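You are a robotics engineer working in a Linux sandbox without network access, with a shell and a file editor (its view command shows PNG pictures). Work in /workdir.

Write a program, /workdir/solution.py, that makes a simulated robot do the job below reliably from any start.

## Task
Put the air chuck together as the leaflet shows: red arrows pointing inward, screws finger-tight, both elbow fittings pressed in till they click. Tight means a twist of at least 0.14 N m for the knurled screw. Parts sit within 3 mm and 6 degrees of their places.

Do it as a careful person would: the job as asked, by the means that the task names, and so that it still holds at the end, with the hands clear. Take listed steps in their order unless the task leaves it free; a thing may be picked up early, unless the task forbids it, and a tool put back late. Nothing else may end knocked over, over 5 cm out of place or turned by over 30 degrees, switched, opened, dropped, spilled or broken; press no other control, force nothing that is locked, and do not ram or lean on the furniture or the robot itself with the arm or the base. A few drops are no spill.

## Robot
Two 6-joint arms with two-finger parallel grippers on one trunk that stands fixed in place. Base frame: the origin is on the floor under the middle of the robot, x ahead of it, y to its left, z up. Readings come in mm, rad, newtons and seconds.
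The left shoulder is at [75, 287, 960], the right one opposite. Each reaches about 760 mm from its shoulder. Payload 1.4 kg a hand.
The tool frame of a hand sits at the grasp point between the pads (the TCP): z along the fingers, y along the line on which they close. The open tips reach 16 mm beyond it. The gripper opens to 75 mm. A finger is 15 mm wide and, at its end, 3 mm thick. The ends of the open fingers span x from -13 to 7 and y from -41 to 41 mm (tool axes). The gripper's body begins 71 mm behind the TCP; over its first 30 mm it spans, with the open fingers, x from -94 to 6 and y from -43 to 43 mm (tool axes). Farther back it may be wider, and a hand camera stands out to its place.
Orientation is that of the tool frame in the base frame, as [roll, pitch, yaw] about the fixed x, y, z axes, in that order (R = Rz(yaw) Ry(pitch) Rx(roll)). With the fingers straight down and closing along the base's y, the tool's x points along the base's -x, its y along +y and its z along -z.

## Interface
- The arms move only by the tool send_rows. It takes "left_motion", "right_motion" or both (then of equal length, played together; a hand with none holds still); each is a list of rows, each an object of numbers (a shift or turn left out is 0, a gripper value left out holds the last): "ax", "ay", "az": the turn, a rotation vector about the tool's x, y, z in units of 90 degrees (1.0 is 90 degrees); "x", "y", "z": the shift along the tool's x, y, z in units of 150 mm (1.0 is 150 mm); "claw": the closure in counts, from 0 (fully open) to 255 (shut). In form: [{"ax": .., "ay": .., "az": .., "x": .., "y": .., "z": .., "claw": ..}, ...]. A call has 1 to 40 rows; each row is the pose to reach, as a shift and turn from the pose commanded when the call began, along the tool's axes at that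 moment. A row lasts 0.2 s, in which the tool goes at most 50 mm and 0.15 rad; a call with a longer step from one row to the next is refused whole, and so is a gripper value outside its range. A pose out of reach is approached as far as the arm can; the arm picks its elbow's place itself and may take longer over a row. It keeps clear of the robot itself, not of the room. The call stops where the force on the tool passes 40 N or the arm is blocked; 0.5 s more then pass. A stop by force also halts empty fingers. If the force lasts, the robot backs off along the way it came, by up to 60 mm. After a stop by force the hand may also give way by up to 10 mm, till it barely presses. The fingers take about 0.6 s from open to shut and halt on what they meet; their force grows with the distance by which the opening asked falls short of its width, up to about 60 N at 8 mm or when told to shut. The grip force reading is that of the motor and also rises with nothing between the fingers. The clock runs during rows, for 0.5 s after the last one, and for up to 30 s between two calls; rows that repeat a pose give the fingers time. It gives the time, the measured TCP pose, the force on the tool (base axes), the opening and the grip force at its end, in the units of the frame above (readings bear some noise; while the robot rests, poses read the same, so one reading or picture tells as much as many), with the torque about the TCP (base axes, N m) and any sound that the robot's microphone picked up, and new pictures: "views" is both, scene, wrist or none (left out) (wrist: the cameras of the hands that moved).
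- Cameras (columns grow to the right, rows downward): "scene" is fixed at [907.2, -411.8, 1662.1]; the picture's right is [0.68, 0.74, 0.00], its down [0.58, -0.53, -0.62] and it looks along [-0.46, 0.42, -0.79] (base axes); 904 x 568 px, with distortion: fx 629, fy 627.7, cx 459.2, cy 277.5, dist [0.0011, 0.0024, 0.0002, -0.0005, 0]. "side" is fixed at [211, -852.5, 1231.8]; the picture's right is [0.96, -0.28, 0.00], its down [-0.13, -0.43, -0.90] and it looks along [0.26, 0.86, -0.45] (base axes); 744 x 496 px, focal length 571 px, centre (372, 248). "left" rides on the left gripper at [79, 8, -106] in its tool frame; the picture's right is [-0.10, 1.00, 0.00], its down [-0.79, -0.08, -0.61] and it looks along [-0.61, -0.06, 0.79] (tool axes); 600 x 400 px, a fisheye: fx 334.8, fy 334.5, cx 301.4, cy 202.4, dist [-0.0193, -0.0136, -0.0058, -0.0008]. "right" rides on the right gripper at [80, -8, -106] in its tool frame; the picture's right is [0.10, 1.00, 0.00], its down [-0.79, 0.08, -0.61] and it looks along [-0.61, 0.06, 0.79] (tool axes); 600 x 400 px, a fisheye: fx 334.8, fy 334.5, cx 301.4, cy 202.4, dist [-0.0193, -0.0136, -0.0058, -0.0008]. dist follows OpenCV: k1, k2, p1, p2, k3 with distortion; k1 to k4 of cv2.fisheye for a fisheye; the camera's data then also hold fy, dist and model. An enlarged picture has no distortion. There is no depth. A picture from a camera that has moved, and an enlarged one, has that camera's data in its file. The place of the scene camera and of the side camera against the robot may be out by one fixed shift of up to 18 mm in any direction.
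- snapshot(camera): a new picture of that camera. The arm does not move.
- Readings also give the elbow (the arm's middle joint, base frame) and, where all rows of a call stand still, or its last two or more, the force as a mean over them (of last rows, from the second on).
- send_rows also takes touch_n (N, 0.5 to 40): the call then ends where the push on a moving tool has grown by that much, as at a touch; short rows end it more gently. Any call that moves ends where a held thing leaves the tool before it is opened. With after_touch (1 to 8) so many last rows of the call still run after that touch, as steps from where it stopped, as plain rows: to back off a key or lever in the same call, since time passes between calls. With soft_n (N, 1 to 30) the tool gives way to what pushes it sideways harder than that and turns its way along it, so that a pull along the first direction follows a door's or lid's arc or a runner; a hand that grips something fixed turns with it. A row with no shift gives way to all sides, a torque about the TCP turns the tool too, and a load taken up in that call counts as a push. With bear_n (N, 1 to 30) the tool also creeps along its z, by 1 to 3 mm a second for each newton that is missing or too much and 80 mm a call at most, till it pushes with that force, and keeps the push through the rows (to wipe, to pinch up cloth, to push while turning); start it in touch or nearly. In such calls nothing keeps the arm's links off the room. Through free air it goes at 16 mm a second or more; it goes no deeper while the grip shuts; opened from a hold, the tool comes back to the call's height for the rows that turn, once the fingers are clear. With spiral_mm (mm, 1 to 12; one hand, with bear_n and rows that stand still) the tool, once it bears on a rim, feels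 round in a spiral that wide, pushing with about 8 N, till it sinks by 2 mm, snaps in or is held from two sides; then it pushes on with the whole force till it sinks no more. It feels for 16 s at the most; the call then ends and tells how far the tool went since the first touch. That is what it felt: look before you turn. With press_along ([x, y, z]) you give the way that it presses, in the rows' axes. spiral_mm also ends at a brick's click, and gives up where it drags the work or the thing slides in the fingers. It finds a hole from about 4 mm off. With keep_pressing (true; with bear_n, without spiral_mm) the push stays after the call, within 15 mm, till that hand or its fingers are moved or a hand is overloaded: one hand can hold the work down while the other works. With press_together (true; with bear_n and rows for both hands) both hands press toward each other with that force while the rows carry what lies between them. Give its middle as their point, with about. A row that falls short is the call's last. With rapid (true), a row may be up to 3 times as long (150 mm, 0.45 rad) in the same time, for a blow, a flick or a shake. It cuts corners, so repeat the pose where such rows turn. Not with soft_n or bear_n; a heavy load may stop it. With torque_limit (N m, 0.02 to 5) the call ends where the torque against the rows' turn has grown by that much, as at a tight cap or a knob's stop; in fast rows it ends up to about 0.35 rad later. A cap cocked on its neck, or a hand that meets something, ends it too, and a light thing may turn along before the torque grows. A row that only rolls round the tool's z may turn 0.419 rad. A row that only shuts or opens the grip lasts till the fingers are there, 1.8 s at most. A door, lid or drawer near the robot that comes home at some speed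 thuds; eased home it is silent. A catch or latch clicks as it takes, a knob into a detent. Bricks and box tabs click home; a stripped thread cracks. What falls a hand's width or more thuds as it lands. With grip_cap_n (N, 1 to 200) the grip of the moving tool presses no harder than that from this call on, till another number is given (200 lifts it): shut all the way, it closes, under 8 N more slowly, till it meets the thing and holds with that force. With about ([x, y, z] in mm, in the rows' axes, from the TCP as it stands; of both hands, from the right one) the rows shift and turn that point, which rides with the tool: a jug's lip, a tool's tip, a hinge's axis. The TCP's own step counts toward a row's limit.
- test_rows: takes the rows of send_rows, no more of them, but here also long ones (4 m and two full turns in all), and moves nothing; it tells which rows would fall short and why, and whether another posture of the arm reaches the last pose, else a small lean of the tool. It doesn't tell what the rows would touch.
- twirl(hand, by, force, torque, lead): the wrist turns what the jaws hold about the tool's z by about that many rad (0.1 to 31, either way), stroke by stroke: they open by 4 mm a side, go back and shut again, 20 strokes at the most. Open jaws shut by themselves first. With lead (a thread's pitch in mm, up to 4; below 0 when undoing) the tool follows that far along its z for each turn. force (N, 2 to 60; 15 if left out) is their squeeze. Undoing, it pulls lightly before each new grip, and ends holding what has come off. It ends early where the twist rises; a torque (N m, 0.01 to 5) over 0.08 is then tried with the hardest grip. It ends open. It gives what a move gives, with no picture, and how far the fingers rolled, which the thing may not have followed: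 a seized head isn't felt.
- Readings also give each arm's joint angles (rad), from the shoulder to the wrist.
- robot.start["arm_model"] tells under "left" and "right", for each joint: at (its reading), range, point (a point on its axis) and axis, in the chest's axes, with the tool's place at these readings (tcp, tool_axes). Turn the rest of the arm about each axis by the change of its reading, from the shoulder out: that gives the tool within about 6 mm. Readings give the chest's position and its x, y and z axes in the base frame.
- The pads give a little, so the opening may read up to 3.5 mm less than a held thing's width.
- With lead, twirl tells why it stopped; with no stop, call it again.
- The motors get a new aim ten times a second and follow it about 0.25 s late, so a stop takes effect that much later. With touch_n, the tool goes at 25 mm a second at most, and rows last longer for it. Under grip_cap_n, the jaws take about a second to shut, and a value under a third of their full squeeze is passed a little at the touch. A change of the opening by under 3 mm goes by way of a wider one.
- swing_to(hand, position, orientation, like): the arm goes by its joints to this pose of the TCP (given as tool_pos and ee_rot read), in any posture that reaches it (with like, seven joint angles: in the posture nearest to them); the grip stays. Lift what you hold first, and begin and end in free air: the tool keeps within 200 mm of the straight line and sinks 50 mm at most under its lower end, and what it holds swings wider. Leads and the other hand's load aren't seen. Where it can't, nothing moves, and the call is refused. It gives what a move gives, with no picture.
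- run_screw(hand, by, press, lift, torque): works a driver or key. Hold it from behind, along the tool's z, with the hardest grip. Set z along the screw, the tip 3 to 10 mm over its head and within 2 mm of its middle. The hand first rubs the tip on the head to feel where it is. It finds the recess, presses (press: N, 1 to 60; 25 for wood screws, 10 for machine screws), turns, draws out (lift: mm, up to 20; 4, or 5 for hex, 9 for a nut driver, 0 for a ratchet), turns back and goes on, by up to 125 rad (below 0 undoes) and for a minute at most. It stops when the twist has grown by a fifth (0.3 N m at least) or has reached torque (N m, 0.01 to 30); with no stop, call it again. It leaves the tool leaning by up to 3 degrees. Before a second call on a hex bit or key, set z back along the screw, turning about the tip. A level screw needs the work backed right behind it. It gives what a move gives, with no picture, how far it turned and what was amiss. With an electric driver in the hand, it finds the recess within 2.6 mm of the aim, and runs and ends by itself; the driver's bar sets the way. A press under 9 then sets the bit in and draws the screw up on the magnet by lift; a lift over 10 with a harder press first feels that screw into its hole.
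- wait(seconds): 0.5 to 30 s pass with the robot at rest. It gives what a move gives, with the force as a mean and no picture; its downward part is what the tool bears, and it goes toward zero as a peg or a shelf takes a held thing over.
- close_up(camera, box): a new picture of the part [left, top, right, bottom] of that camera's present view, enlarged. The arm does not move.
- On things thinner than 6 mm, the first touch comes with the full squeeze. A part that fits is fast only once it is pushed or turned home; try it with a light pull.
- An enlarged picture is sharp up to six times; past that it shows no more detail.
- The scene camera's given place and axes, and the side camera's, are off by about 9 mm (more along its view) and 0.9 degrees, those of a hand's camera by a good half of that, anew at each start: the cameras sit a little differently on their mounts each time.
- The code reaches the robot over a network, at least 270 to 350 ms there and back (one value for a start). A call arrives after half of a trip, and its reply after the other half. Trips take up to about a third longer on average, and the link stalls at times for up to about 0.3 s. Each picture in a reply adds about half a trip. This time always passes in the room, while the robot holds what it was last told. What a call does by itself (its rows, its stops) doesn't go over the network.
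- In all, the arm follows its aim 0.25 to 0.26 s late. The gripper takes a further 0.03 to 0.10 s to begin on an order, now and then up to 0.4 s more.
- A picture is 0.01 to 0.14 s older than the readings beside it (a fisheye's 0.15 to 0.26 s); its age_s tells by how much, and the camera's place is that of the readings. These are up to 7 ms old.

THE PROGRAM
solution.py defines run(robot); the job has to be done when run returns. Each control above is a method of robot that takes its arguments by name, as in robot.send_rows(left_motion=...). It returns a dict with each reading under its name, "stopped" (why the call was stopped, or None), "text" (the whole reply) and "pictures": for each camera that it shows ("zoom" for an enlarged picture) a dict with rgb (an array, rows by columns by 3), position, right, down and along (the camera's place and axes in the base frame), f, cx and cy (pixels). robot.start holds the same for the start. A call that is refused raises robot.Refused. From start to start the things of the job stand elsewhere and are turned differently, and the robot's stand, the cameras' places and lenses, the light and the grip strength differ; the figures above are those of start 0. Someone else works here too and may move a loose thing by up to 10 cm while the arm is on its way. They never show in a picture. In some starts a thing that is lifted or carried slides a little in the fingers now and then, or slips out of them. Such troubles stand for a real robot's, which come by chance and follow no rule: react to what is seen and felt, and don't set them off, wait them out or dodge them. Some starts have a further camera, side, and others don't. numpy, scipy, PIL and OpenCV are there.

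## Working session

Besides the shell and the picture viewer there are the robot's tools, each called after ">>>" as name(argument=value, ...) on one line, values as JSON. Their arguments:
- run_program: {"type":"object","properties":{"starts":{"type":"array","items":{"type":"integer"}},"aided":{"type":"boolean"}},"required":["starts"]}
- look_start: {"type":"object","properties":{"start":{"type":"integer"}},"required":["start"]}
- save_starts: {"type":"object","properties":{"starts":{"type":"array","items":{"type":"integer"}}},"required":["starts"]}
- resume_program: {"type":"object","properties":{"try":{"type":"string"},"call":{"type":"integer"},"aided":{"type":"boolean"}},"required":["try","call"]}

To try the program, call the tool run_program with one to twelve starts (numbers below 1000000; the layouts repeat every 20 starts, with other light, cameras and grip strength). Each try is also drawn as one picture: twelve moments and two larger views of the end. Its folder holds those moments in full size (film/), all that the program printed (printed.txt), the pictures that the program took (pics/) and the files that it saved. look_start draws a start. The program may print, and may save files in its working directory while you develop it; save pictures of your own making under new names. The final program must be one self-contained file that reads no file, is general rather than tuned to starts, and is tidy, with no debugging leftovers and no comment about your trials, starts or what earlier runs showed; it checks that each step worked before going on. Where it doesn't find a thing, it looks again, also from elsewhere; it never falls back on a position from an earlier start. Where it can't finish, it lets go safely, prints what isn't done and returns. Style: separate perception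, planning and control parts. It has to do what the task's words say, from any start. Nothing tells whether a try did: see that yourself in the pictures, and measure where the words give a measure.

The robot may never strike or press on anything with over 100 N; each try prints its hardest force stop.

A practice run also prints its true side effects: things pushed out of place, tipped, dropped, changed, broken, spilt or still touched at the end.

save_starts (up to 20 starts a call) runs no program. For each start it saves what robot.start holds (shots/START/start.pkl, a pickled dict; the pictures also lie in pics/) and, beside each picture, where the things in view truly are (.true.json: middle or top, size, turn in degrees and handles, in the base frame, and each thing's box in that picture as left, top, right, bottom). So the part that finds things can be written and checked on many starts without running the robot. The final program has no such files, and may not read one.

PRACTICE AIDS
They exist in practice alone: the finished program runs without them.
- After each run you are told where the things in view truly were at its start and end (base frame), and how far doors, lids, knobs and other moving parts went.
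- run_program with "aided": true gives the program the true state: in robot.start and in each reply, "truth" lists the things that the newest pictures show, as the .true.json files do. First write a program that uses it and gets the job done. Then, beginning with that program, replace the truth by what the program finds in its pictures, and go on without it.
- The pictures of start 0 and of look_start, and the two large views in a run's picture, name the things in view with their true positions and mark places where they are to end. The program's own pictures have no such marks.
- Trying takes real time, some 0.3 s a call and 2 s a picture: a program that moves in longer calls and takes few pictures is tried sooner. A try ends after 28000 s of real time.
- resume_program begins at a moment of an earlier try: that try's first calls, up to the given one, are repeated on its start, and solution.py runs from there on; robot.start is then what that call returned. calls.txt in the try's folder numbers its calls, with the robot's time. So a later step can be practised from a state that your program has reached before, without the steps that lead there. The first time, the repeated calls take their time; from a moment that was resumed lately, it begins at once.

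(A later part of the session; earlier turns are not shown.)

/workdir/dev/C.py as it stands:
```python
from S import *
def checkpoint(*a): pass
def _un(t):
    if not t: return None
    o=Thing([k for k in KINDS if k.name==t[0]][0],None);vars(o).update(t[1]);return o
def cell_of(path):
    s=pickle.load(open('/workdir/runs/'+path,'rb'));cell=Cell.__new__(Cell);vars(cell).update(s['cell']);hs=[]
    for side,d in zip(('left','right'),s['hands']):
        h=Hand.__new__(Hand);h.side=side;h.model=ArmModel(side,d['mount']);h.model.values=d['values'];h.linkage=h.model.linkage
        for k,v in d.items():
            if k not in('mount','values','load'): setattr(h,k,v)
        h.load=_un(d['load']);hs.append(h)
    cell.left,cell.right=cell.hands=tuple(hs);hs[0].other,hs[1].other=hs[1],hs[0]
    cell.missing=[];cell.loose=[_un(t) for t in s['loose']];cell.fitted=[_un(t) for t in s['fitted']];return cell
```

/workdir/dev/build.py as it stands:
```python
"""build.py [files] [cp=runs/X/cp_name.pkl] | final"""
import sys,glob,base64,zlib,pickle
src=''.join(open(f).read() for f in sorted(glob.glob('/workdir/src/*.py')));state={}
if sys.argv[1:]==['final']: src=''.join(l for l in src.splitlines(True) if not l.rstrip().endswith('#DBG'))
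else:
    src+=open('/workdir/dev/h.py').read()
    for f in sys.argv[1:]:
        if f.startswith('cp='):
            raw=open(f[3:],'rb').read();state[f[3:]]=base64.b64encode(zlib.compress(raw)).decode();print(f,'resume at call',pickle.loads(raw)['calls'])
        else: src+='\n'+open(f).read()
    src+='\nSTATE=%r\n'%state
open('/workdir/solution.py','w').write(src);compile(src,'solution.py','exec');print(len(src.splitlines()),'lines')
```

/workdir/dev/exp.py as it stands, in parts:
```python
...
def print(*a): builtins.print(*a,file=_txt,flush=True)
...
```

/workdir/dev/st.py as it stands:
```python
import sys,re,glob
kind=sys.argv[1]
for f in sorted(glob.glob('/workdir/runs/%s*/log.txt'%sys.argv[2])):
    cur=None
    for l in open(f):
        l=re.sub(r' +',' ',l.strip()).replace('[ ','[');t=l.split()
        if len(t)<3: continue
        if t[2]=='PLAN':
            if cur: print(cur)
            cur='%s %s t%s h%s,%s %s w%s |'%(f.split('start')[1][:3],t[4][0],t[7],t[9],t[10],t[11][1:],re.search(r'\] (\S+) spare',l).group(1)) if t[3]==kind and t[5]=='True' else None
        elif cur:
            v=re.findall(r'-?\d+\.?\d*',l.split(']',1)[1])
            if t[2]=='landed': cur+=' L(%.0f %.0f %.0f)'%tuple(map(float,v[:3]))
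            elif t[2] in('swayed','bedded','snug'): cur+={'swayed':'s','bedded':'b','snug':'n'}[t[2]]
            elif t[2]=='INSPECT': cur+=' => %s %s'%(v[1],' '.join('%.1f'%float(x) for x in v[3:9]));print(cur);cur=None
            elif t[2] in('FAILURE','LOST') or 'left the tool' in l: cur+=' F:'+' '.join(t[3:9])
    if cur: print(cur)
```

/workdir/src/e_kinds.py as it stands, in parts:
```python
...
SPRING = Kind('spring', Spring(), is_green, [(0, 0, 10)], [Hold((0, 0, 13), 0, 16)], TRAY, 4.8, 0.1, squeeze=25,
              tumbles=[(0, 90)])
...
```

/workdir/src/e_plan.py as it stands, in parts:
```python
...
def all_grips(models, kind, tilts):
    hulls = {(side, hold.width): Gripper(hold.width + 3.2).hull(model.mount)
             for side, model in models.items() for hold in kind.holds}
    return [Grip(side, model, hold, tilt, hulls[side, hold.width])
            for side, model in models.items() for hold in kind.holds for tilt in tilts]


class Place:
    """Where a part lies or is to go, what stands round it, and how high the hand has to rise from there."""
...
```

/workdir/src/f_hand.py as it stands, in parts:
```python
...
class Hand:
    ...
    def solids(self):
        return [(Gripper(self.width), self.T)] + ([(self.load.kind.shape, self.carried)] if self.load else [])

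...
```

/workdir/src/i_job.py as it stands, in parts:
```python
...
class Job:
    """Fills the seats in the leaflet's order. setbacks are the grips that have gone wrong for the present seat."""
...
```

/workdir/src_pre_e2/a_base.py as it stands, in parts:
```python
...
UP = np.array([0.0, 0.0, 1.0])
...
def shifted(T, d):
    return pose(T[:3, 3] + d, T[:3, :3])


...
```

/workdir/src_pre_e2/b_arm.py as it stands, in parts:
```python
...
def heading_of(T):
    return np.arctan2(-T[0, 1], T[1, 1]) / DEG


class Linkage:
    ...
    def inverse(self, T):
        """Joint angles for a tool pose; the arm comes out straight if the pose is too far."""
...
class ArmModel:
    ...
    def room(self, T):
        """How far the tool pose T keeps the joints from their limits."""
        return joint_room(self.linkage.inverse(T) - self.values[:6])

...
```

>>> run_program(starts=[150,151,152,153,154,155,156,157,158,159,160,161])

```text
start 150: the program ran to its end; ended at 2755 s after 994 calls; force stops 0; side effects: none; picture: runs/028_start150/film.png
truly, at the start (base frame, mm): green spring middle [402.0, 401.0, 768.0], turned -83.0 degrees; green spring middle [409.0, 346.0, 768.0], turned -83.0 degrees; green spring middle [416.0, 292.0, 768.0], turned -83.0 degrees; bronze piston middle [597.0, 391.0, 748.0], turned -118.0 degrees; wedge slide middle [447.0, 235.0, 764.0], turned 11.0 degrees; wedge slide middle [454.0, 184.0, 764.0], turned 3.0 degrees; red seal ring middle [624.0, 209.0, 757.0], turned -88.0 degrees; chuck cover middle [630.0, -225.0, 759.0], turned -76.0 degrees; locating block middle [397.0, -145.0, 769.0], turned 4.0 degrees; locating block middle [397.0, -189.0, 769.0], turned -2.0 degrees; locating block middle [397.0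, -233.0, 769.0], turned 4.0 degrees; locating block middle [398.0, -277.0, 770.0], turned -2.0 degrees; knurled screw middle [453.0, -159.0, 761.0], turned -89.0 degrees; knurled screw middle [453.0, -229.0, 761.0], turned -89.0 degrees; knurled screw middle [454.0, -299.0, 761.0], turned -89.0 degrees; knurled screw middle [455.0, -369.0, 761.0], turned -89.0 degrees
truly, at the end (base frame, mm): green spring middle [551.0, -25.0, 762.0], turned -172.0 degrees; green spring middle [550.0, 24.0, 762.0], turned -1.0 degrees; green spring middle [594.0, -1.0, 762.0], turned -33.0 degrees; bronze piston middle [565.0, -1.0, 781.0], turned -128.0 degrees; wedge slide middle [565.0, -42.0, 795.0], turned -90.0 degrees; wedge slide middle [565.0, 41.0, 795.0], turned 88.0 degrees; red seal ring middle [565.0, 0.0, 799.0], turned -139.0 degrees; chuck cover middle [565.0, 0.0, 807.0], turned -90.0 degrees; locating block middle [523.0, 0.0, 818.0], turned 0.0 degrees; locating block middle [607.0, 0.0, 818.0], turned 0.0 degrees; locating block middle [565.0, 42.0, 818.0], turned -90.0 degrees; locating block middle [565.0, -43.0, 818.0], turned -90.0 degrees; knurled screw middle [607.0, 42.0, 810.0], turned -71.0 degrees; knurled screw middle [607.0, -43.0, 810.0], turned -87.0 degrees; knurled screw middle [523.0, 42.0, 810.0], turned -76.0 degrees; knurled screw middle [523.0, -43.0, 810.0], turned -100.0 degrees
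The chuck is assembled.

start 151: the program ran to its end; ended at 3084 s after 1077 calls; force stops 0; side effects: none; picture: runs/028_start151/film.png
truly, at the start (base frame, mm): green spring middle [390.0, 416.0, 768.0], turned -84.0 degrees; green spring middle [396.0, 361.0, 768.0], turned -84.0 degrees; green spring middle [402.0, 307.0, 768.0], turned -84.0 degrees; bronze piston middle [638.0, 426.0, 748.0], turned -65.0 degrees; wedge slide middle [432.0, 250.0, 764.0], turned 10.0 degrees; wedge slide middle [438.0, 198.0, 764.0], turned 2.0 degrees; red seal ring middle [646.0, 230.0, 757.0], turned -98.0 degrees; chuck cover middle [633.0, -235.0, 759.0], turned -91.0 degrees; locating block middle [411.0, -154.0, 769.0], turned -2.0 degrees; locating block middle [407.0, -198.0, 769.0], turned -8.0 degrees; locating block middle [404.0, -242.0, 769.0], turned -2.0 degrees; locating block middle [400.0, -285.0, 770.0], turned -8.0 degrees; knurled screw middle [466.0, -174.0, 761.0], turned -95.0 degrees; knurled screw middle [460.0, -243.0, 761.0], turned -95.0 degrees; knurled screw middle [454.0, -313.0, 761.0], turned -95.0 degrees; knurled screw middle [447.0, -383.0, 761.0], turned -95.0 degrees
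truly, at the end (base frame, mm): green spring middle [550.0, -24.0, 762.0], turned -132.0 degrees; green spring middle [550.0, 25.0, 762.0], turned 21.0 degrees; green spring middle [594.0, 0.0, 762.0], turned -170.0 degrees; bronze piston middle [566.0, 0.0, 781.0], turned -65.0 degrees; wedge slide middle [565.0, -42.0, 795.0], turned -90.0 degrees; wedge slide middle [565.0, 41.0, 795.0], turned 90.0 degrees; red seal ring middle [565.0, 0.0, 799.0], turned -98.0 degrees; chuck cover middle [565.0, 0.0, 807.0], turned -90.0 degrees; locating block middle [523.0, 0.0, 818.0], turned 0.0 degrees; locating block middle [607.0, 0.0, 818.0], turned 0.0 degrees; locating block middle [565.0, 42.0, 818.0], turned -90.0 degrees; locating block middle [565.0, -43.0, 818.0], turned -90.0 degrees; knurled screw middle [607.0, 42.0, 810.0], turned -78.0 degrees; knurled screw middle [607.0, -42.0, 810.0], turned -94.0 degrees; knurled screw middle [523.0, 42.0, 810.0], turned -79.0 degrees; knurled screw middle [523.0, -42.0, 810.0], turned -112.0 degrees
The chuck is assembled.

start 152: the program ran to its end; ended at 2959 s after 1075 calls; force stops 0; side effects: none; picture: runs/028_start152/film.png
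truly, at the start (base frame, mm): green spring middle [418.0, 394.0, 768.0], turned -98.0 degrees; green spring middle [410.0, 340.0, 768.0], turned -98.0 degrees; green spring middle [402.0, 286.0, 768.0], turned -98.0 degrees; bronze piston middle [687.0, 386.0, 748.0], turned -117.0 degrees; wedge slide middle [417.0, 223.0, 764.0], turned -4.0 degrees; wedge slide middle [410.0, 171.0, 764.0], turned -12.0 degrees; red seal ring middle [668.0, 195.0, 757.0], turned -97.0 degrees; chuck cover middle [605.0, -275.0, 759.0], turned -98.0 degrees; locating block middle [415.0, -184.0, 769.0], turned -5.0 degrees; locating block middle [408.0, -227.0, 769.0], turned -11.0 degrees; locating block middle [402.0, -271.0, 769.0], turned -5.0 degrees; locating block middle [396.0, -314.0, 770.0], turned -11.0 degrees; knurled screw middle [468.0, -206.0, 761.0], turned -98.0 degrees; knurled screw middle [458.0, -276.0, 761.0], turned -98.0 degrees; knurled screw middle [448.0, -345.0, 761.0], turned -98.0 degrees; knurled screw middle [438.0, -414.0, 761.0], turned -98.0 degrees
truly, at the end (base frame, mm): green spring middle [552.0, -24.0, 762.0], turned -159.0 degrees; green spring middle [552.0, 24.0, 762.0], turned -19.0 degrees; green spring middle [593.0, 0.0, 762.0], turned -177.0 degrees; bronze piston middle [565.0, -1.0, 781.0], turned -116.0 degrees; wedge slide middle [565.0, -41.0, 795.0], turned -90.0 degrees; wedge slide middle [565.0, 41.0, 795.0], turned 90.0 degrees; red seal ring middle [565.0, 0.0, 799.0], turned -127.0 degrees; chuck cover middle [565.0, 0.0, 807.0], turned -90.0 degrees; locating block middle [523.0, 0.0, 818.0], turned 0.0 degrees; locating block middle [607.0, 0.0, 818.0], turned 0.0 degrees; locating block middle [565.0, 42.0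, 818.0], turned -90.0 degrees; locating block middle [565.0, -43.0, 818.0], turned -90.0 degrees; knurled screw middle [607.0, 42.0, 810.0], turned -86.0 degrees; knurled screw middle [607.0, -43.0, 810.0], turned -94.0 degrees; knurled screw middle [523.0, 42.0, 810.0], turned -82.0 degrees; knurled screw middle [523.0, -43.0, 810.0], turned -108.0 degrees
The chuck is assembled.

start 153: the program ran to its end; ended at 2976 s after 1085 calls; force stops 0; side effects: none; picture: runs/028_start153/film.png
truly, at the start (base frame, mm): green spring middle [420.0, 415.0, 768.0], turned -96.0 degrees; green spring middle [414.0, 361.0, 768.0], turned -96.0 degrees; green spring middle [408.0, 306.0, 768.0], turned -96.0 degrees; bronze piston middle [628.0, 386.0, 748.0], turned -69.0 degrees; wedge slide middle [425.0, 244.0, 764.0], turned -2.0 degrees; wedge slide middle [419.0, 192.0, 764.0], turned -10.0 degrees; red seal ring middle [628.0, 216.0, 757.0], turned -87.0 degrees; chuck cover middle [627.0, -221.0, 759.0], turned -78.0 degrees; locating block middle [383.0, -182.0, 769.0], turned 9.0 degrees; locating block middle [387.0, -226.0, 769.0], turned 3.0 degrees; locating block middle [392.0, -269.0, 769.0], turned 9.0 degrees; locating block middle [396.0, -313.0, 770.0], turned 3.0 degrees; knurled screw middle [440.0, -191.0, 761.0], turned -84.0 degrees; knurled screw middle [447.0, -261.0, 761.0], turned -84.0 degrees; knurled screw middle [454.0, -330.0, 761.0], turned -84.0 degrees; knurled screw middle [461.0, -400.0, 761.0], turned -84.0 degrees
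truly, at the end (base frame, mm): green spring middle [550.0, -24.0, 762.0], turned -155.0 degrees; green spring middle [551.0, 24.0, 762.0], turned -17.0 degrees; green spring middle [594.0, -1.0, 762.0], turned -54.0 degrees; bronze piston middle [566.0, -1.0, 781.0], turned -77.0 degrees; wedge slide middle [565.0, -42.0, 795.0], turned -89.0 degrees; wedge slide middle [565.0, 41.0, 795.0], turned 91.0 degrees; red seal ring middle [565.0, 0.0, 799.0], turned -136.0 degrees; chuck cover middle [565.0, 0.0, 807.0], turned -90.0 degrees; locating block middle [608.0, 0.0, 818.0], turned 0.0 degrees; locating block middle [565.0, 42.0, 818.0], turned -91.0 degrees; locating block middle [566.0, -42.0, 818.0], turned 90.0 degrees; locating block middle [524.0, 0.0, 818.0], turned 0.0 degrees; knurled screw middle [607.0, 42.0, 810.0], turned -41.0 degrees; knurled screw middle [607.0, -43.0, 810.0], turned -85.0 degrees; knurled screw middle [523.0, 42.0, 810.0], turned -76.0 degrees; knurled screw middle [523.0, -43.0, 810.0], turned -95.0 degrees
The chuck is assembled.

start 154: the program ran to its end; ended at 3107 s after 1148 calls; force stops 0; side effects: none; picture: runs/028_start154/film.png
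truly, at the start (base frame, mm): green spring middle [388.0, 391.0, 768.0], turned -88.0 degrees; green spring middle [389.0, 336.0, 768.0], turned -88.0 degrees; green spring middle [391.0, 282.0, 768.0], turned -88.0 degrees; bronze piston middle [640.0, 403.0, 748.0], turned -95.0 degrees; wedge slide middle [417.0, 222.0, 764.0], turned 6.0 degrees; wedge slide middle [418.0, 170.0, 764.0], turned -2.0 degrees; red seal ring middle [598.0, 235.0, 757.0], turned -89.0 degrees; chuck cover middle [594.0, -254.0, 759.0], turned -80.0 degrees; locating block middle [382.0, -182.0, 769.0], turned 1.0 degrees; locating block middle [380.0, -226.0, 769.0], turned -5.0 degrees; locating block middle [379.0, -270.0, 769.0], turned 1.0 degrees; locating block middle [378.0, -314.0, 770.0], turned -5.0 degrees; knurled screw middle [437.0, -198.0, 761.0], turned -92.0 degrees; knurled screw middle [435.0, -268.0, 761.0], turned -92.0 degrees; knurled screw middle [433.0, -338.0, 761.0], turned -92.0 degrees; knurled screw middle [431.0, -408.0, 761.0], turned -92.0 degrees
truly, at the end (base frame, mm): green spring middle [551.0, -24.0, 762.0], turned -131.0 degrees; green spring middle [551.0, 24.0, 762.0], turned 3.0 degrees; green spring middle [594.0, 0.0, 762.0], turned -177.0 degrees; bronze piston middle [565.0, -1.0, 781.0], turned -156.0 degrees; wedge slide middle [565.0, -42.0, 795.0], turned -90.0 degrees; wedge slide middle [565.0, 41.0, 795.0], turned 90.0 degrees; red seal ring middle [565.0, 0.0, 799.0], turned -128.0 degrees; chuck cover middle [565.0, 0.0, 807.0], turned -90.0 degrees; locating block middle [607.0, 0.0, 818.0], turned -1.0 degrees; locating block middle [565.0, 42.0, 818.0], turned -90.0 degrees; locating block middle [565.0, -42.0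, 818.0], turned -90.0 degrees; locating block middle [523.0, 0.0, 818.0], turned 0.0 degrees; knurled screw middle [607.0, 42.0, 810.0], turned -64.0 degrees; knurled screw middle [607.0, -43.0, 810.0], turned -96.0 degrees; knurled screw middle [523.0, 42.0, 810.0], turned -80.0 degrees; knurled screw middle [523.0, -43.0, 810.0], turned -106.0 degrees
The chuck is assembled.

start 155: the program ran to its end; ended at 3124 s after 1146 calls; force stops 0; side effects: none; picture: runs/028_start155/film.png
truly, at the start (base frame, mm): green spring middle [380.0, 401.0, 768.0], turned -90.0 degrees; green spring middle [381.0, 346.0, 768.0], turned -90.0 degrees; green spring middle [381.0, 291.0, 768.0], turned -90.0 degrees; bronze piston middle [621.0, 396.0, 748.0], turned -97.0 degrees; wedge slide middle [406.0, 232.0, 764.0], turned 4.0 degrees; wedge slide middle [406.0, 180.0, 764.0], turned -4.0 degrees; red seal ring middle [569.0, 233.0, 757.0], turned -92.0 degrees; chuck cover middle [601.0, -244.0, 759.0], turned -92.0 degrees; locating block middle [403.0, -163.0, 769.0], turned -2.0 degrees; locating block middle [399.0, -207.0, 769.0], turned -8.0 degrees; locating block middle [395.0, -250.0, 769.0], turned -2.0 degrees; locating block middle [391.0, -294.0, 770.0], turned -8.0 degrees; knurled screw middle [458.0, -183.0, 761.0], turned -95.0 degrees; knurled screw middle [451.0, -253.0, 761.0], turned -95.0 degrees; knurled screw middle [445.0, -322.0, 761.0], turned -95.0 degrees; knurled screw middle [438.0, -392.0, 761.0], turned -95.0 degrees
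truly, at the end (base frame, mm): green spring middle [551.0, -24.0, 762.0], turned -132.0 degrees; green spring middle [552.0, 24.0, 762.0], turned -1.0 degrees; green spring middle [593.0, -1.0, 762.0], turned -97.0 degrees; bronze piston middle [565.0, -1.0, 781.0], turned -108.0 degrees; wedge slide middle [565.0, -41.0, 795.0], turned -90.0 degrees; wedge slide middle [565.0, 41.0, 795.0], turned 90.0 degrees; red seal ring middle [565.0, 0.0, 799.0], turned -95.0 degrees; chuck cover middle [565.0, -1.0, 807.0], turned -90.0 degrees; locating block middle [523.0, -1.0, 818.0], turned 0.0 degrees; locating block middle [607.0, 0.0, 818.0], turned 0.0 degrees; locating block middle [565.0, 42.0, 818.0], turned -90.0 degrees; locating block middle [565.0, -43.0, 818.0], turned -90.0 degrees; knurled screw middle [607.0, 42.0, 810.0], turned -127.0 degrees; knurled screw middle [607.0, -43.0, 810.0], turned -95.0 degrees; knurled screw middle [523.0, 42.0, 810.0], turned -85.0 degrees; knurled screw middle [523.0, -43.0, 810.0], turned -106.0 degrees
The chuck is assembled.

start 156: the program ran to its end; ended at 480 s after 144 calls; force stops 0; side effects: none; picture: runs/028_start156/film.png
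truly, at the start (base frame, mm): green spring middle [428.0, 410.0, 768.0], turned -96.0 degrees; green spring middle [422.0, 356.0, 768.0], turned -96.0 degrees; green spring middle [416.0, 301.0, 768.0], turned -96.0 degrees; bronze piston middle [644.0, 387.0, 748.0], turned -65.0 degrees; wedge slide middle [434.0, 239.0, 764.0], turned -2.0 degrees; wedge slide middle [428.0, 187.0, 764.0], turned -10.0 degrees; red seal ring middle [628.0, 203.0, 757.0], turned -92.0 degrees; chuck cover middle [651.0, -253.0, 759.0], turned -70.0 degrees; locating block middle [426.0, -200.0, 769.0], turned 1.0 degrees; locating block middle [424.0, -244.0, 769.0], turned -5.0 degrees; locating block middle [423.0, -288.0, 769.0], turned 1.0 degrees; locating block middle [422.0, -332.0, 770.0], turned -5.0 degrees; knurled screw middle [481.0, -216.0, 761.0], turned -92.0 degrees; knurled screw middle [479.0, -286.0, 761.0], turned -92.0 degrees; knurled screw middle [477.0, -356.0, 761.0], turned -92.0 degrees; knurled screw middle [475.0, -426.0, 761.0], turned -92.0 degrees
truly, at the end (base frame, mm): green spring middle [428.0, 410.0, 768.0], turned -96.0 degrees; green spring middle [551.0, 23.0, 762.0], turned -11.0 degrees; green spring middle [593.0, 0.0, 762.0], turned 171.0 degrees; bronze piston middle [644.0, 387.0, 748.0], turned -65.0 degrees; wedge slide middle [434.0, 239.0, 764.0], turned -2.0 degrees; wedge slide middle [428.0, 187.0, 764.0], turned -10.0 degrees; red seal ring middle [628.0, 203.0, 757.0], turned -92.0 degrees; chuck cover middle [651.0, -253.0, 759.0], turned -70.0 degrees; locating block middle [426.0, -200.0, 769.0], turned 1.0 degrees; locating block middle [424.0, -244.0, 769.0], turned -5.0 degrees; locating block middle [423.0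, -288.0, 769.0], turned 1.0 degrees; locating block middle [422.0, -332.0, 770.0], turned -5.0 degrees; knurled screw middle [481.0, -216.0, 761.0], turned -92.0 degrees; knurled screw middle [479.0, -286.0, 761.0], turned -92.0 degrees; knurled screw middle [477.0, -356.0, 761.0], turned -92.0 degrees; knurled screw middle [475.0, -426.0, 761.0], turned -92.0 degrees
Stopped: no grip takes the spring to its seat.
Not fitted: spring, piston, slide, slide, ring, cover, screw, screw, screw, screw, block, block, block, block, elbow, elbow.

start 157: the program ran to its end; ended at 2814 s after 1013 calls; force stops 0; side effects: none; picture: runs/028_start157/film.png
truly, at the start (base frame, mm): green spring middle [401.0, 432.0, 768.0], turned -92.0 degrees; green spring middle [399.0, 377.0, 768.0], turned -92.0 degrees; green spring middle [397.0, 322.0, 768.0], turned -92.0 degrees; bronze piston middle [660.0, 390.0, 748.0], turned -59.0 degrees; wedge slide middle [419.0, 261.0, 764.0], turned 2.0 degrees; wedge slide middle [417.0, 209.0, 764.0], turned -6.0 degrees; red seal ring middle [616.0, 214.0, 757.0], turned -90.0 degrees; chuck cover middle [644.0, -252.0, 759.0], turned -70.0 degrees; locating block middle [431.0, -216.0, 769.0], turned 0.0 degrees; locating block middle [428.0, -260.0, 769.0], turned -6.0 degrees; locating block middle [426.0, -304.0, 769.0], turned 0.0 degrees; locating block middle [423.0, -348.0, 770.0], turned -6.0 degrees; knurled screw middle [486.0, -234.0, 761.0], turned -93.0 degrees; knurled screw middle [482.0, -304.0, 761.0], turned -93.0 degrees; knurled screw middle [478.0, -374.0, 761.0], turned -93.0 degrees; knurled screw middle [473.0, -444.0, 761.0], turned -93.0 degrees
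truly, at the end (base frame, mm): green spring middle [550.0, -25.0, 762.0], turned -155.0 degrees; green spring middle [550.0, 24.0, 762.0], turned -5.0 degrees; green spring middle [594.0, 0.0, 762.0], turned -40.0 degrees; bronze piston middle [565.0, -1.0, 781.0], turned -70.0 degrees; wedge slide middle [565.0, -42.0, 795.0], turned -90.0 degrees; wedge slide middle [565.0, 41.0, 795.0], turned 90.0 degrees; red seal ring middle [565.0, 0.0, 799.0], turned -130.0 degrees; chuck cover middle [565.0, -1.0, 807.0], turned -90.0 degrees; locating block middle [607.0, -1.0, 818.0], turned 0.0 degrees; locating block middle [565.0, 42.0, 818.0], turned -89.0 degrees; locating block middle [565.0, -42.0, 818.0], turned -90.0 degrees; locating block middle [523.0, 0.0, 818.0], turned 0.0 degrees; knurled screw middle [607.0, 42.0, 810.0], turned -81.0 degrees; knurled screw middle [607.0, -43.0, 810.0], turned -93.0 degrees; knurled screw middle [523.0, 42.0, 810.0], turned -94.0 degrees; knurled screw middle [523.0, -43.0, 810.0], turned -104.0 degrees
The chuck is assembled.

start 158: the program ran to its end; ended at 2971 s after 1095 calls; force stops 0; side effects: none; picture: runs/028_start158/film.png
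truly, at the start (base frame, mm): green spring middle [388.0, 374.0, 768.0], turned -79.0 degrees; green spring middle [398.0, 320.0, 768.0], turned -79.0 degrees; green spring middle [408.0, 266.0, 768.0], turned -79.0 degrees; bronze piston middle [637.0, 396.0, 748.0], turned -67.0 degrees; wedge slide middle [443.0, 211.0, 764.0], turned 15.0 degrees; wedge slide middle [453.0, 160.0, 764.0], turned 7.0 degrees; red seal ring middle [620.0, 225.0, 757.0], turned -90.0 degrees; chuck cover middle [619.0, -281.0, 759.0], turned -107.0 degrees; locating block middle [403.0, -192.0, 769.0], turned 4.0 degrees; locating block middle [404.0, -236.0, 769.0], turned -2.0 degrees; locating block middle [405.0, -280.0, 769.0], turned 4.0 degrees; locating block middle [406.0, -324.0, 770.0], turned -2.0 degrees; knurled screw middle [459.0, -206.0, 761.0], turned -89.0 degrees; knurled screw middle [461.0, -276.0, 761.0], turned -89.0 degrees; knurled screw middle [462.0, -346.0, 761.0], turned -89.0 degrees; knurled screw middle [463.0, -415.0, 761.0], turned -89.0 degrees
truly, at the end (base frame, mm): green spring middle [550.0, -24.0, 762.0], turned -112.0 degrees; green spring middle [550.0, 24.0, 762.0], turned 15.0 degrees; green spring middle [594.0, -1.0, 762.0], turned -160.0 degrees; bronze piston middle [565.0, 0.0, 781.0], turned -69.0 degrees; wedge slide middle [565.0, -42.0, 795.0], turned -90.0 degrees; wedge slide middle [565.0, 41.0, 795.0], turned 90.0 degrees; red seal ring middle [565.0, 0.0, 799.0], turned -131.0 degrees; chuck cover middle [565.0, 0.0, 807.0], turned -90.0 degrees; locating block middle [607.0, 0.0, 818.0], turned 0.0 degrees; locating block middle [565.0, 42.0, 818.0], turned -90.0 degrees; locating block middle [565.0, -42.0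, 818.0], turned 89.0 degrees; locating block middle [523.0, 0.0, 818.0], turned 0.0 degrees; knurled screw middle [607.0, 42.0, 810.0], turned -78.0 degrees; knurled screw middle [607.0, -43.0, 810.0], turned -90.0 degrees; knurled screw middle [523.0, 42.0, 810.0], turned -89.0 degrees; knurled screw middle [523.0, -43.0, 810.0], turned -101.0 degrees
The chuck is assembled.

start 159: the program ran to its end; ended at 2836 s after 1005 calls; force stops 0; side effects: none; picture: runs/028_start159/film.png
truly, at the start (base frame, mm): green spring middle [416.0, 428.0, 768.0], turned -86.0 degrees; green spring middle [420.0, 374.0, 768.0], turned -86.0 degrees; green spring middle [424.0, 319.0, 768.0], turned -86.0 degrees; bronze piston middle [658.0, 384.0, 748.0], turned -103.0 degrees; wedge slide middle [452.0, 261.0, 764.0], turned 8.0 degrees; wedge slide middle [455.0, 209.0, 764.0], turned 0.0 degrees; red seal ring middle [641.0, 221.0, 757.0], turned -100.0 degrees; chuck cover middle [623.0, -247.0, 759.0], turned -84.0 degrees; locating block middle [412.0, -213.0, 769.0], turned 6.0 degrees; locating block middle [414.0, -257.0, 769.0], turned 0.0 degrees; locating block middle [416.0, -301.0, 769.0], turned 6.0 degrees; locating block middle [418.0, -345.0, 770.0], turned 0.0 degrees; knurled screw middle [469.0, -225.0, 761.0], turned -87.0 degrees; knurled screw middle [472.0, -295.0, 761.0], turned -87.0 degrees; knurled screw middle [475.0, -365.0, 761.0], turned -87.0 degrees; knurled screw middle [479.0, -435.0, 761.0], turned -87.0 degrees
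truly, at the end (base frame, mm): green spring middle [551.0, -24.0, 762.0], turned -132.0 degrees; green spring middle [552.0, 24.0, 762.0], turned -2.0 degrees; green spring middle [594.0, 0.0, 762.0], turned -53.0 degrees; bronze piston middle [565.0, 0.0, 781.0], turned -115.0 degrees; wedge slide middle [565.0, -42.0, 795.0], turned -90.0 degrees; wedge slide middle [565.0, 40.0, 795.0], turned 90.0 degrees; red seal ring middle [565.0, 0.0, 799.0], turned -140.0 degrees; chuck cover middle [565.0, 0.0, 807.0], turned -90.0 degrees; locating block middle [607.0, 0.0, 818.0], turned 0.0 degrees; locating block middle [566.0, 42.0, 818.0], turned -90.0 degrees; locating block middle [566.0, -42.0, 818.0], turned 90.0 degrees; locating block middle [524.0, 0.0, 818.0], turned -1.0 degrees; knurled screw middle [607.0, 42.0, 810.0], turned -67.0 degrees; knurled screw middle [607.0, -43.0, 810.0], turned -85.0 degrees; knurled screw middle [523.0, 42.0, 810.0], turned -85.0 degrees; knurled screw middle [523.0, -43.0, 810.0], turned -86.0 degrees
The chuck is assembled.

start 160: the program ran to its end; ended at 2856 s after 1037 calls; force stops 0; side effects: none; picture: runs/028_start160/film.png
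truly, at the start (base frame, mm): green spring middle [411.0, 381.0, 768.0], turned -90.0 degrees; green spring middle [411.0, 326.0, 768.0], turned -90.0 degrees; green spring middle [412.0, 271.0, 768.0], turned -90.0 degrees; bronze piston middle [619.0, 408.0, 748.0], turned -96.0 degrees; wedge slide middle [436.0, 212.0, 764.0], turned 4.0 degrees; wedge slide middle [437.0, 160.0, 764.0], turned -4.0 degrees; red seal ring middle [642.0, 214.0, 757.0], turned -100.0 degrees; chuck cover middle [595.0, -257.0, 759.0], turned -101.0 degrees; locating block middle [392.0, -203.0, 769.0], turned 3.0 degrees; locating block middle [392.0, -247.0, 769.0], turned -3.0 degrees; locating block middle [392.0, -291.0, 769.0], turned 3.0 degrees; locating block middle [392.0, -335.0, 770.0], turned -3.0 degrees; knurled screw middle [448.0, -218.0, 761.0], turned -90.0 degrees; knurled screw middle [448.0, -288.0, 761.0], turned -90.0 degrees; knurled screw middle [448.0, -358.0, 761.0], turned -90.0 degrees; knurled screw middle [447.0, -428.0, 761.0], turned -90.0 degrees
truly, at the end (base frame, mm): green spring middle [551.0, -25.0, 762.0], turned -140.0 degrees; green spring middle [552.0, 24.0, 762.0], turned 1.0 degrees; green spring middle [594.0, -1.0, 762.0], turned -163.0 degrees; bronze piston middle [565.0, 0.0, 781.0], turned -107.0 degrees; wedge slide middle [565.0, -42.0, 795.0], turned -90.0 degrees; wedge slide middle [565.0, 42.0, 795.0], turned 90.0 degrees; red seal ring middle [565.0, 0.0, 799.0], turned -128.0 degrees; chuck cover middle [565.0, -1.0, 807.0], turned -90.0 degrees; locating block middle [607.0, -1.0, 818.0], turned -1.0 degrees; locating block middle [565.0, 41.0, 818.0], turned -90.0 degrees; locating block middle [565.0, -43.0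, 818.0], turned 91.0 degrees; locating block middle [523.0, -1.0, 818.0], turned 0.0 degrees; knurled screw middle [607.0, 42.0, 810.0], turned -80.0 degrees; knurled screw middle [607.0, -43.0, 810.0], turned -91.0 degrees; knurled screw middle [523.0, 42.0, 810.0], turned -79.0 degrees; knurled screw middle [523.0, -43.0, 810.0], turned -110.0 degrees
The chuck is assembled.

start 161: the program ran to its end; ended at 2896 s after 1073 calls; force stops 0; side effects: none; picture: runs/028_start161/film.png
truly, at the start (base frame, mm): green spring middle [385.0, 437.0, 768.0], turned -84.0 degrees; green spring middle [391.0, 383.0, 768.0], turned -84.0 degrees; green spring middle [397.0, 328.0, 768.0], turned -84.0 degrees; bronze piston middle [587.0, 424.0, 748.0], turned -84.0 degrees; wedge slide middle [427.0, 271.0, 764.0], turned 10.0 degrees; wedge slide middle [433.0, 219.0, 764.0], turned 2.0 degrees; red seal ring middle [633.0, 262.0, 757.0], turned -93.0 degrees; chuck cover middle [606.0, -246.0, 759.0], turned -91.0 degrees; locating block middle [388.0, -222.0, 769.0], turned 11.0 degrees; locating block middle [394.0, -266.0, 769.0], turned 5.0 degrees; locating block middle [400.0, -310.0, 769.0], turned 11.0 degrees; locating block middle [406.0, -353.0, 770.0], turned 5.0 degrees; knurled screw middle [446.0, -229.0, 761.0], turned -82.0 degrees; knurled screw middle [455.0, -299.0, 761.0], turned -82.0 degrees; knurled screw middle [465.0, -368.0, 761.0], turned -82.0 degrees; knurled screw middle [475.0, -437.0, 761.0], turned -82.0 degrees
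truly, at the end (base frame, mm): green spring middle [552.0, -25.0, 762.0], turned -149.0 degrees; green spring middle [552.0, 24.0, 762.0], turned 25.0 degrees; green spring middle [593.0, 0.0, 762.0], turned -33.0 degrees; bronze piston middle [565.0, -1.0, 781.0], turned -94.0 degrees; wedge slide middle [565.0, -41.0, 795.0], turned -90.0 degrees; wedge slide middle [565.0, 41.0, 795.0], turned 90.0 degrees; red seal ring middle [565.0, 0.0, 799.0], turned -113.0 degrees; chuck cover middle [565.0, 0.0, 807.0], turned -90.0 degrees; locating block middle [607.0, 0.0, 818.0], turned -1.0 degrees; locating block middle [565.0, 42.0, 818.0], turned 89.0 degrees; locating block middle [565.0, -42.0, 818.0], turned 90.0 degrees; locating block middle [523.0, 0.0, 818.0], turned 0.0 degrees; knurled screw middle [607.0, 42.0, 810.0], turned -33.0 degrees; knurled screw middle [607.0, -43.0, 810.0], turned -87.0 degrees; knurled screw middle [523.0, 42.0, 810.0], turned -74.0 degrees; knurled screw middle [523.0, -43.0, 810.0], turned -92.0 degrees
The chuck is assembled.
```

```bash
cd /workdir && cp -r src src_028
python dev/build.py final && cp solution.py final_028.py; for s in 150 151 152 153 154 155 156 157 158 159 160 161; do echo "$s: $(grep -E 'FAILURE|LOST|refused' runs/028_start$s/log.txt | sed -E 's/ +/ /g; s/^\[([0-9]+) [0-9]+\]/\1/; s/FAILURE //; s/; the commanded.*//' | cut -c1-70 | head -8 | tr '\n' '|') anchors $(grep -c ANCHOR runs/028_start$s/log.txt) hidden $(grep -c hidden runs/028_start$s/log.txt)"; done; grep -A3 "calibrated" runs/028_start156/log.txt | cut -c1-250; grep -E "PLAN|route" runs/028_start156/log.txt | head -12 | cut -c1-120
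```

```text
2535 lines
150: 109 the spring is not where it was|303 stopped in row 7 (right hand): the held thing left the tool|303 LOST cover [ 648.49 -219.32 803.6 ] 0.0 | anchors 11 hidden 1
151: 69 the spring is not where it was|935 stopped in row 9 (right hand): the held thing left the tool|935 LOST block [ 381.07 -291.9 788.24] 0.0 | anchors 21 hidden 1
152:  anchors 11 hidden 1
153: 259 the slide is not in its place| anchors 10 hidden 3
154: 86 the spring is not where it was|193 something is in the way beside the piston|308 the slide is not in its place| anchors 15 hidden 4
155: 42 the spring is not where it was|292 the slide is not in its place| anchors 15 hidden 4
156: 108 no grip takes the spring to its seat|110 no grip takes the spring to its seat|112 no grip takes the spring to its seat|114 no grip takes the spring to its seat|116 no grip takes the spring to its seat|118 no grip takes the spring to its seat|120 no grip takes the spring to its seat|122 no grip takes the spring to its seat| anchors 1 hidden 0
157: 230 the slide is not in its place| anchors 12 hidden 2
158: 204 the slide is not in its place|285 the slide is not in its place| anchors 12 hidden 5
159: 112 the spring is not where it was| anchors 9 hidden 1
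160: 196 the slide is not in its place| anchors 13 hidden 3
161:  anchors 14 hidden 0
calibrated
[571.75 -32.72 803.02  -0.06]
[ 48.72   4.74 -39.21 -59.79   0.17  78.1    0.     0.79   0.28   6.92   6.19   3.     3.23   0.56   0.16  -0.34   1.25   0.43  -1.31  -8.12  -6.93  -1.84  -9.88  -6.53]
[-53.57  -4.74   2.28  44.52  37.55  21.81   0.     0.41   1.01   6.03   6.73   3.     2.75   1.42   0.12   0.3    1.84   0.68  -4.5   -7.83 -10.07   2.94   0.87  -3.45]
[42 122] route cost 1.34
[42 122] PLAN spring left True tilt 44 hd 50 -33 [ 0.  0. 13.] 16 spare 7.0 2.7 up [-0.  0.  1.] [ 0. -0.  1.]
[68 210] route cost 2.32
[68 210] PLAN spring left False tilt 12 hd 0 -0 [ 0.  0. 13.] 16 spare 7.0 7.0 up [-0. -0.  1.] [0. 0. 1.]
[82 249] route cost 1.51
[82 249] PLAN spring right True tilt 44 hd -0 87 [ 0.  0. 13.] 16 spare 7.0 2.7 up [0. 0. 1.] [ 0. -0.  1.]
[108 323] route cost inf
[108 323] route cost inf
[110 333] route cost inf
[110 333] route cost inf
[112 343] route cost inf
[112 343] route cost inf
```

View /workdir/runs/028_start150/film.png

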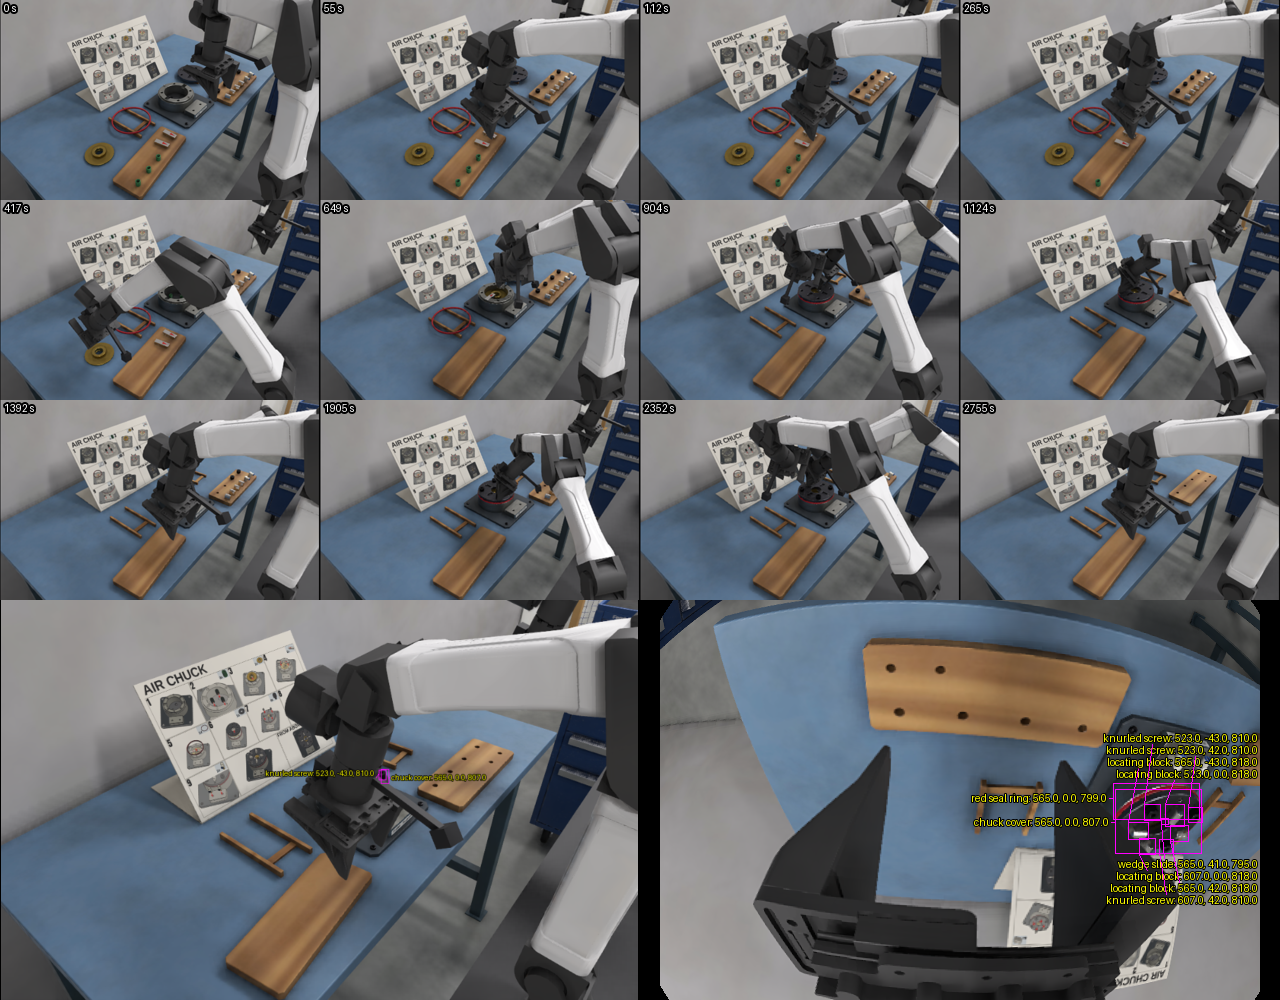

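```bash
cd /workdir && for s in 150 151 152 153 154 155 156 157 158 159 160 161; do grep -A3 "calibrated" runs/028_start$s/log.txt | tail -3 | awk '{gsub(/[\[\]]/,""); if(NR==1) printf "%s | ",$0; else printf "%.0f %.0f %.0f %.0f %.0f %.0f | ",$1,$2,$3,$4,$5,$6}'; echo; done; cd dev; cat > f3.py <<'E'
from C import *
cell=cell_of('028_start156/cp_nogrip108.pkl');J=Job(cell);seat=J.stages[0][2]
P=Place(SPRING,seat.T,cell.solids(),59.8,True)
for g in all_grips(cell.models,SPRING,range(16,61,4)):
    best=[]
    for T in P.poses:
        tool=P.tool(g,T)
        r=g.model.room(tool)
        if r>-0.1:
            gap=P.gap(tool,g.hull)
            if gap>-0.5: best.append('hd%.0f r%.2f/%.2f g%.1f'%(heading_of(tool),r,g.model.room(shifted(tool,UP*P.rise)),gap)+str((g.model.linkage.inverse(tool)-g.model.values[:6]).round(2) if r<.03 else ''))
    if best: print(g.side,g.tilt,*best)
E
python f3.py
```

```text
567.4    3.48 801.73  -0.   | -8 -8 10 -19 -5 -36 | -18 -4 2 -7 -44 73 | 
548.94  -3.66 803.56  -0.   | -5 -15 5 59 -8 65 | -5 13 -8 73 -1 -119 | 
566.95   9.96 802.82   0.02 | -7 0 -2 9 32 -20 | 28 -5 -12 -24 33 54 | 
565.27  10.83 802.45   0.02 | -23 -3 -4 26 4 -7 | 30 2 -10 -25 18 -29 | 
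565.14  -9.87 802.35  -0.02 | 26 -6 -1 -29 28 49 | -13 -12 11 10 21 45 | 
563.31  -8.26 802.97  -0.02 | 18 -8 -8 -7 7 6 | -17 -4 -3 22 -2 -43 | 
571.75 -32.72 803.02  -0.06 | 49 5 -39 -60 0 78 | -54 -5 2 45 38 22 | 
557.83  -9.32 803.38  -0.02 | 23 -0 -12 14 24 30 | -12 -9 5 34 15 -31 | 
555.43  -6.09 802.6   -0.02 | 15 -7 4 18 15 24 | -18 1 0 57 -6 3 | 
566.88  14.24 802.05   0.03 | -25 -2 4 17 19 -7 | 37 -7 -4 -43 27 11 | 
555.54   5.67 802.04   0.01 | -1 10 -2 43 22 -87 | 22 -7 6 9 25 -17 | 
565.84  -3.29 801.63  -0.01 | 13 1 -9 -19 9 -84 | 7 -2 -5 1 38 0 | 
left 32 hd-63 r-0.04/-0.38 g-0.4[ 0.53  1.3   0.62  0.82  1.3  -0.54]
left 36 hd-73 r0.04/-0.19 g0.9
left 40 hd-83 r-0.03/-0.38 g2.6[ 0.47  1.31  0.63  0.84  1.02 -0.89] hd-73 r0.24/0.12 g0.3
left 44 hd-83 r0.15/0.02 g0.1
right 20 hd47 r0.13/-0.06 g0.5 hd57 r0.09/-0.14 g-0.1
```

```bash
cd /workdir && for s in 153 154 155 157 158 160; do grep -B14 "slide is not in its place" runs/028_start$s/log.txt | grep -E "INSPECT slide|SEAT" | sed -E "s/ +/ /g; s/\[ /[/g; s/^/$s /" ; done; python dev/st.py slide 028 | cut -c1-150
```

```text
153 [259 683] INSPECT slide 2 share 1.00 251 [-4.31 0.17 -0.15 0.73 -0.66 0.38]
154 [308 814] INSPECT slide 2 share 0.95 275 [-4.52 -0.29 -0.12 0.65 -0.83 1.19]
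155 [292 773] INSPECT slide 2 share 0.94 274 [-4.33 -0.1 -0.14 0.52 -0.76 0.56]
157 [230 616] INSPECT slide 2 share 0.95 253 [-6.36 -0.06 -0.16 0.99 -0.51 0.18]
158 [204 552] INSPECT slide 2 share 0.95 276 [-3.64 0.02 -0.15 0.28 -0.75 -0.92]
158 [285 753] INSPECT slide 2 share 0.95 276 [-3.76 0.36 -0.13 0.38 -0.88 -0.66]
160 [196 532] INSPECT slide 2 share 0.95 275 [-4. -0.15 -0.16 0.48 -0.94 0.02]
150 l t36 h-87,-0 0. w52 | L(0 1 -0)sbn => 0.95 0.3 0.4 -0.1 0.4 -0.8 -1.9
150 r t36 h45,-0 0. w52 | L(-0 -0 -1)sbn => 0.94 0.4 0.2 -0.2 0.7 -0.8 0.1
151 l t32 h-88,-0 0. w52 | L(0 -0 -2)sbn => 0.96 -0.6 -0.2 -0.1 -0.2 -0.8 0.2
151 r t32 h-0,-0 0. w52 | L(1 0 -1)sbn => 0.98 0.3 0.1 -0.1 0.3 -0.8 0.1
152 l t32 h-101,1 0. w52 | L(1 -0 -2)sbn => 0.97 0.1 -0.5 -0.1 -0.1 -0.8 -1.4
152 r t36 h-0,1 0. w52 | L(0 1 -1)sbn => 0.98 -0.3 -0.1 -0.1 0.3 -0.8 0.4
153 l t32 h-99,1 0. w52 | L(-0 -2 1)sss L(-1 0 0)ssbn => 0.95 0.3 -0.5 -0.1 -0.7 -0.2 0.8
153 l t40 h88,1 0. w52 | L(1 1 1)sss L(-3 -1 -0)sbnnn => 1.00 -4.3 0.2 -0.1 0.7 -0.7 0.4
153 l t48 h-88,-89 -12. w16 | L(0 0 -3)sbn => 0.97 0.1 -0.0 -0.2 0.9 -0.8 0.9
154 l t36 h-93,-1 0. w52 | L(1 -1 2)sbn => 0.96 0.2 -0.1 -0.1 0.2 -0.6 -0.4
154 r t36 h-0,-1 0. w52 | L(0 0 3)sssbnnn => 0.95 -4.5 -0.3 -0.1 0.7 -0.8 1.2
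154 r t48 h90,89 -12. w16 | L(-1 1 1)sss L(-1 2 1)sss L(1 0 0)sbnn => 0.96 0.6 0.2 -0.1 0.7 -0.4 0.1
155 l t36 h-95,-1 0. w52 | L(-0 -1 2)sbn => 0.96 0.4 -0.3 -0.1 -0.4 -0.9 0.6
155 r t36 h-0,-1 0. w52 | L(-0 1 0)sbnnn => 0.94 -4.3 -0.1 -0.1 0.5 -0.8 0.6
155 r t44 h90,89 -12. w16 | L(0 0 -1)sss L(-0 -1 1)sssbn => 0.98 -0.1 0.2 -0.1 0.2 -0.7 0.3
157 l t32 h-97,-1 0. w52 | L(-1 1 2)ssbn => 0.93 0.1 0.2 -0.1 -0.1 -1.0 -0.2
157 l t40 h90,-1 0. w52 | L(1 -0 1)sbnnn => 0.95 -6.4 -0.1 -0.2 1.0 -0.5 0.2
157 r t36 h-1,-1 0. w52 | L(-2 0 1)sbn => 0.94 0.5 0.1 -0.1 0.7 -0.8 0.5
158 l t36 h-84,-1 0. w52 | L(-0 -0 -0)sbnnn => 0.95 -3.6 0.0 -0.1 0.3 -0.8 -0.9
158 r t48 h88,89 -12. w16 | L(0 -1 2)sssbn => 1.00 0.6 0.1 -0.1 -0.6 -0.3 0.1
158 r t32 h60,-1 0. w52 | L(2 2 3)ssbnn => 0.95 -3.8 0.4 -0.1 0.4 -0.9 -0.7
158 r t44 h88,89 -12. w16 | L(0 -1 2)ssbnn => 0.96 0.5 -0.2 -0.1 -0.2 -0.8 0.9
159 l t36 h-88,2 0. w52 | L(-1 -0 0)sbn => 0.96 -1.0 -0.0 -0.1 0.4 -1.0 -0.3
159 r t40 h-0,2 0. w52 | L(-1 -0 0)sbnn => 0.96 0.6 0.2 -0.2 0.7 -0.8 0.6
160 l t32 h-93,1 0. w52 | L(0 0 1)ssbnnn => 0.95 -4.0 -0.1 -0.2 0.5 -0.9 0.0
160 l t44 h-89,-89 -12. w16 | L(0 0 -4)sbnn => 0.96 0.6 -0.1 -0.2 -0.4 -0.2 -0.7
160 r t36 h45,1 0. w52 | L(0 -1 -3)sbn => 0.98 0.6 0.1 -0.1 0.4 -0.8 0.2
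161 l t36 h-88,-0 0. w52 | L(-2 -0 0)sss L(1 1 0)ssbn => 0.95 0.0 -0.1 -0.1 -0.4 -0.8 -0.1
161 r t36 h45,-0 0. w52 | L(3 1 -0)sss L(1 -0 -0)sbn => 0.94 -0.8 0.3 -0.1 0.7 -1.0 -0.2
```

```bash
cd /workdir && for s in 155 158 160 150; do grep -E "PLAN|landed|swayed|bedded|snug|INSPECT slide" runs/028_start$s/log.txt | awk '/PLAN/{on=($4=="slide"&&$6=="True"&&/ 52 spare/); if(on)print "--"; next} on' | sed -E "s/ +/ /g; s/\[ /[/g; s/^\[[0-9 ]+\]//" | awk '{printf "%s", $0; if(/INSPECT/) print ""}' | sed -E 's/\] \[[^]]*\]/]/g' | grep -v "^ INSPECT" | cut -c1-330; done
```

```text
-- landed [-0.44 -0.58 1.62] swayed [0.69 -0.37 -4.91] bedded [-1.14 0.14 0.55] snug [0.3 -0.82 0.42] INSPECT slide 2 share 0.96 274 [0.44 -0.34 -0.14 -0.36 -0.91 0.56]
-- landed [-0.18 1.07 0.39] swayed [0.92 0.78 -8.91] bedded [-1.32 -0.54 -4.49] snug [-0.99 0.62 -4.94] snug [-0.23 0.9 -5.19] snug [0.7 0.84 -5.39] INSPECT slide 2 share 0.94 274 [-4.33 -0.1 -0.14 0.52 -0.76 0.56]
-- landed [-0.12 -0.25 -0.1 ] swayed [0.55 -0.19 -6.9 ] bedded [-1.11 0.22 -4.63] snug [-1.22 -0.46 -5.8 ] snug [-0.71 -0.69 -6.18] snug [0.2 -0.65 -6.45] INSPECT slide 2 share 0.95 276 [-3.64 0.02 -0.15 0.28 -0.75 -0.92]
-- landed [2. 1.83 3.05] swayed [1.19 -0.71 -0.96] swayed [0.8 0.21 -5.4 ] bedded [0.34 0.32 -3.97] snug [-0.55 0.6 -5.77] snug [0.34 0.46 -6.04] INSPECT slide 2 share 0.95 276 [-3.76 0.36 -0.13 0.38 -0.88 -0.66]
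-- landed [0.37 0.26 1.19] swayed [0.42 0.47 -1.08] swayed [1.38 0.32 -7.24] bedded [-0.39 0.38 -5.91] snug [-1.2 -0.09 -7.93] snug [-0.53 -0.89 -7.95] snug [0.25 -0.84 -8.13] INSPECT slide 2 share 0.95 275 [-4. -0.15 -0.16 0.48 -0.94 0.02]
-- landed [0.11 -1.25 -2.7 ] swayed [0.48 -0.38 -4.98] bedded [0.83 0.56 0.57] snug [0.46 0.88 0.3 ] INSPECT slide 2 share 0.98 274 [0.57 0.14 -0.11 0.43 -0.76 0.16]
-- landed [0.1 0.61 -0.28] swayed [0.55 -0.33 -4.46] bedded [0.46 -0.89 -0.09] snug [1.32 -1.37 -0.36] INSPECT slide 2 share 0.95 274 [0.35 0.44 -0.07 0.36 -0.76 -1.85]
-- landed [-0.46 -0.36 -0.53] swayed [2.06 1.15 -4.79] bedded [1.55 1.26 1.17] snug [0.98 1.28 0.86] INSPECT slide 2 share 0.94 274 [0.39 0.21 -0.16 0.65 -0.83 0.05]
```

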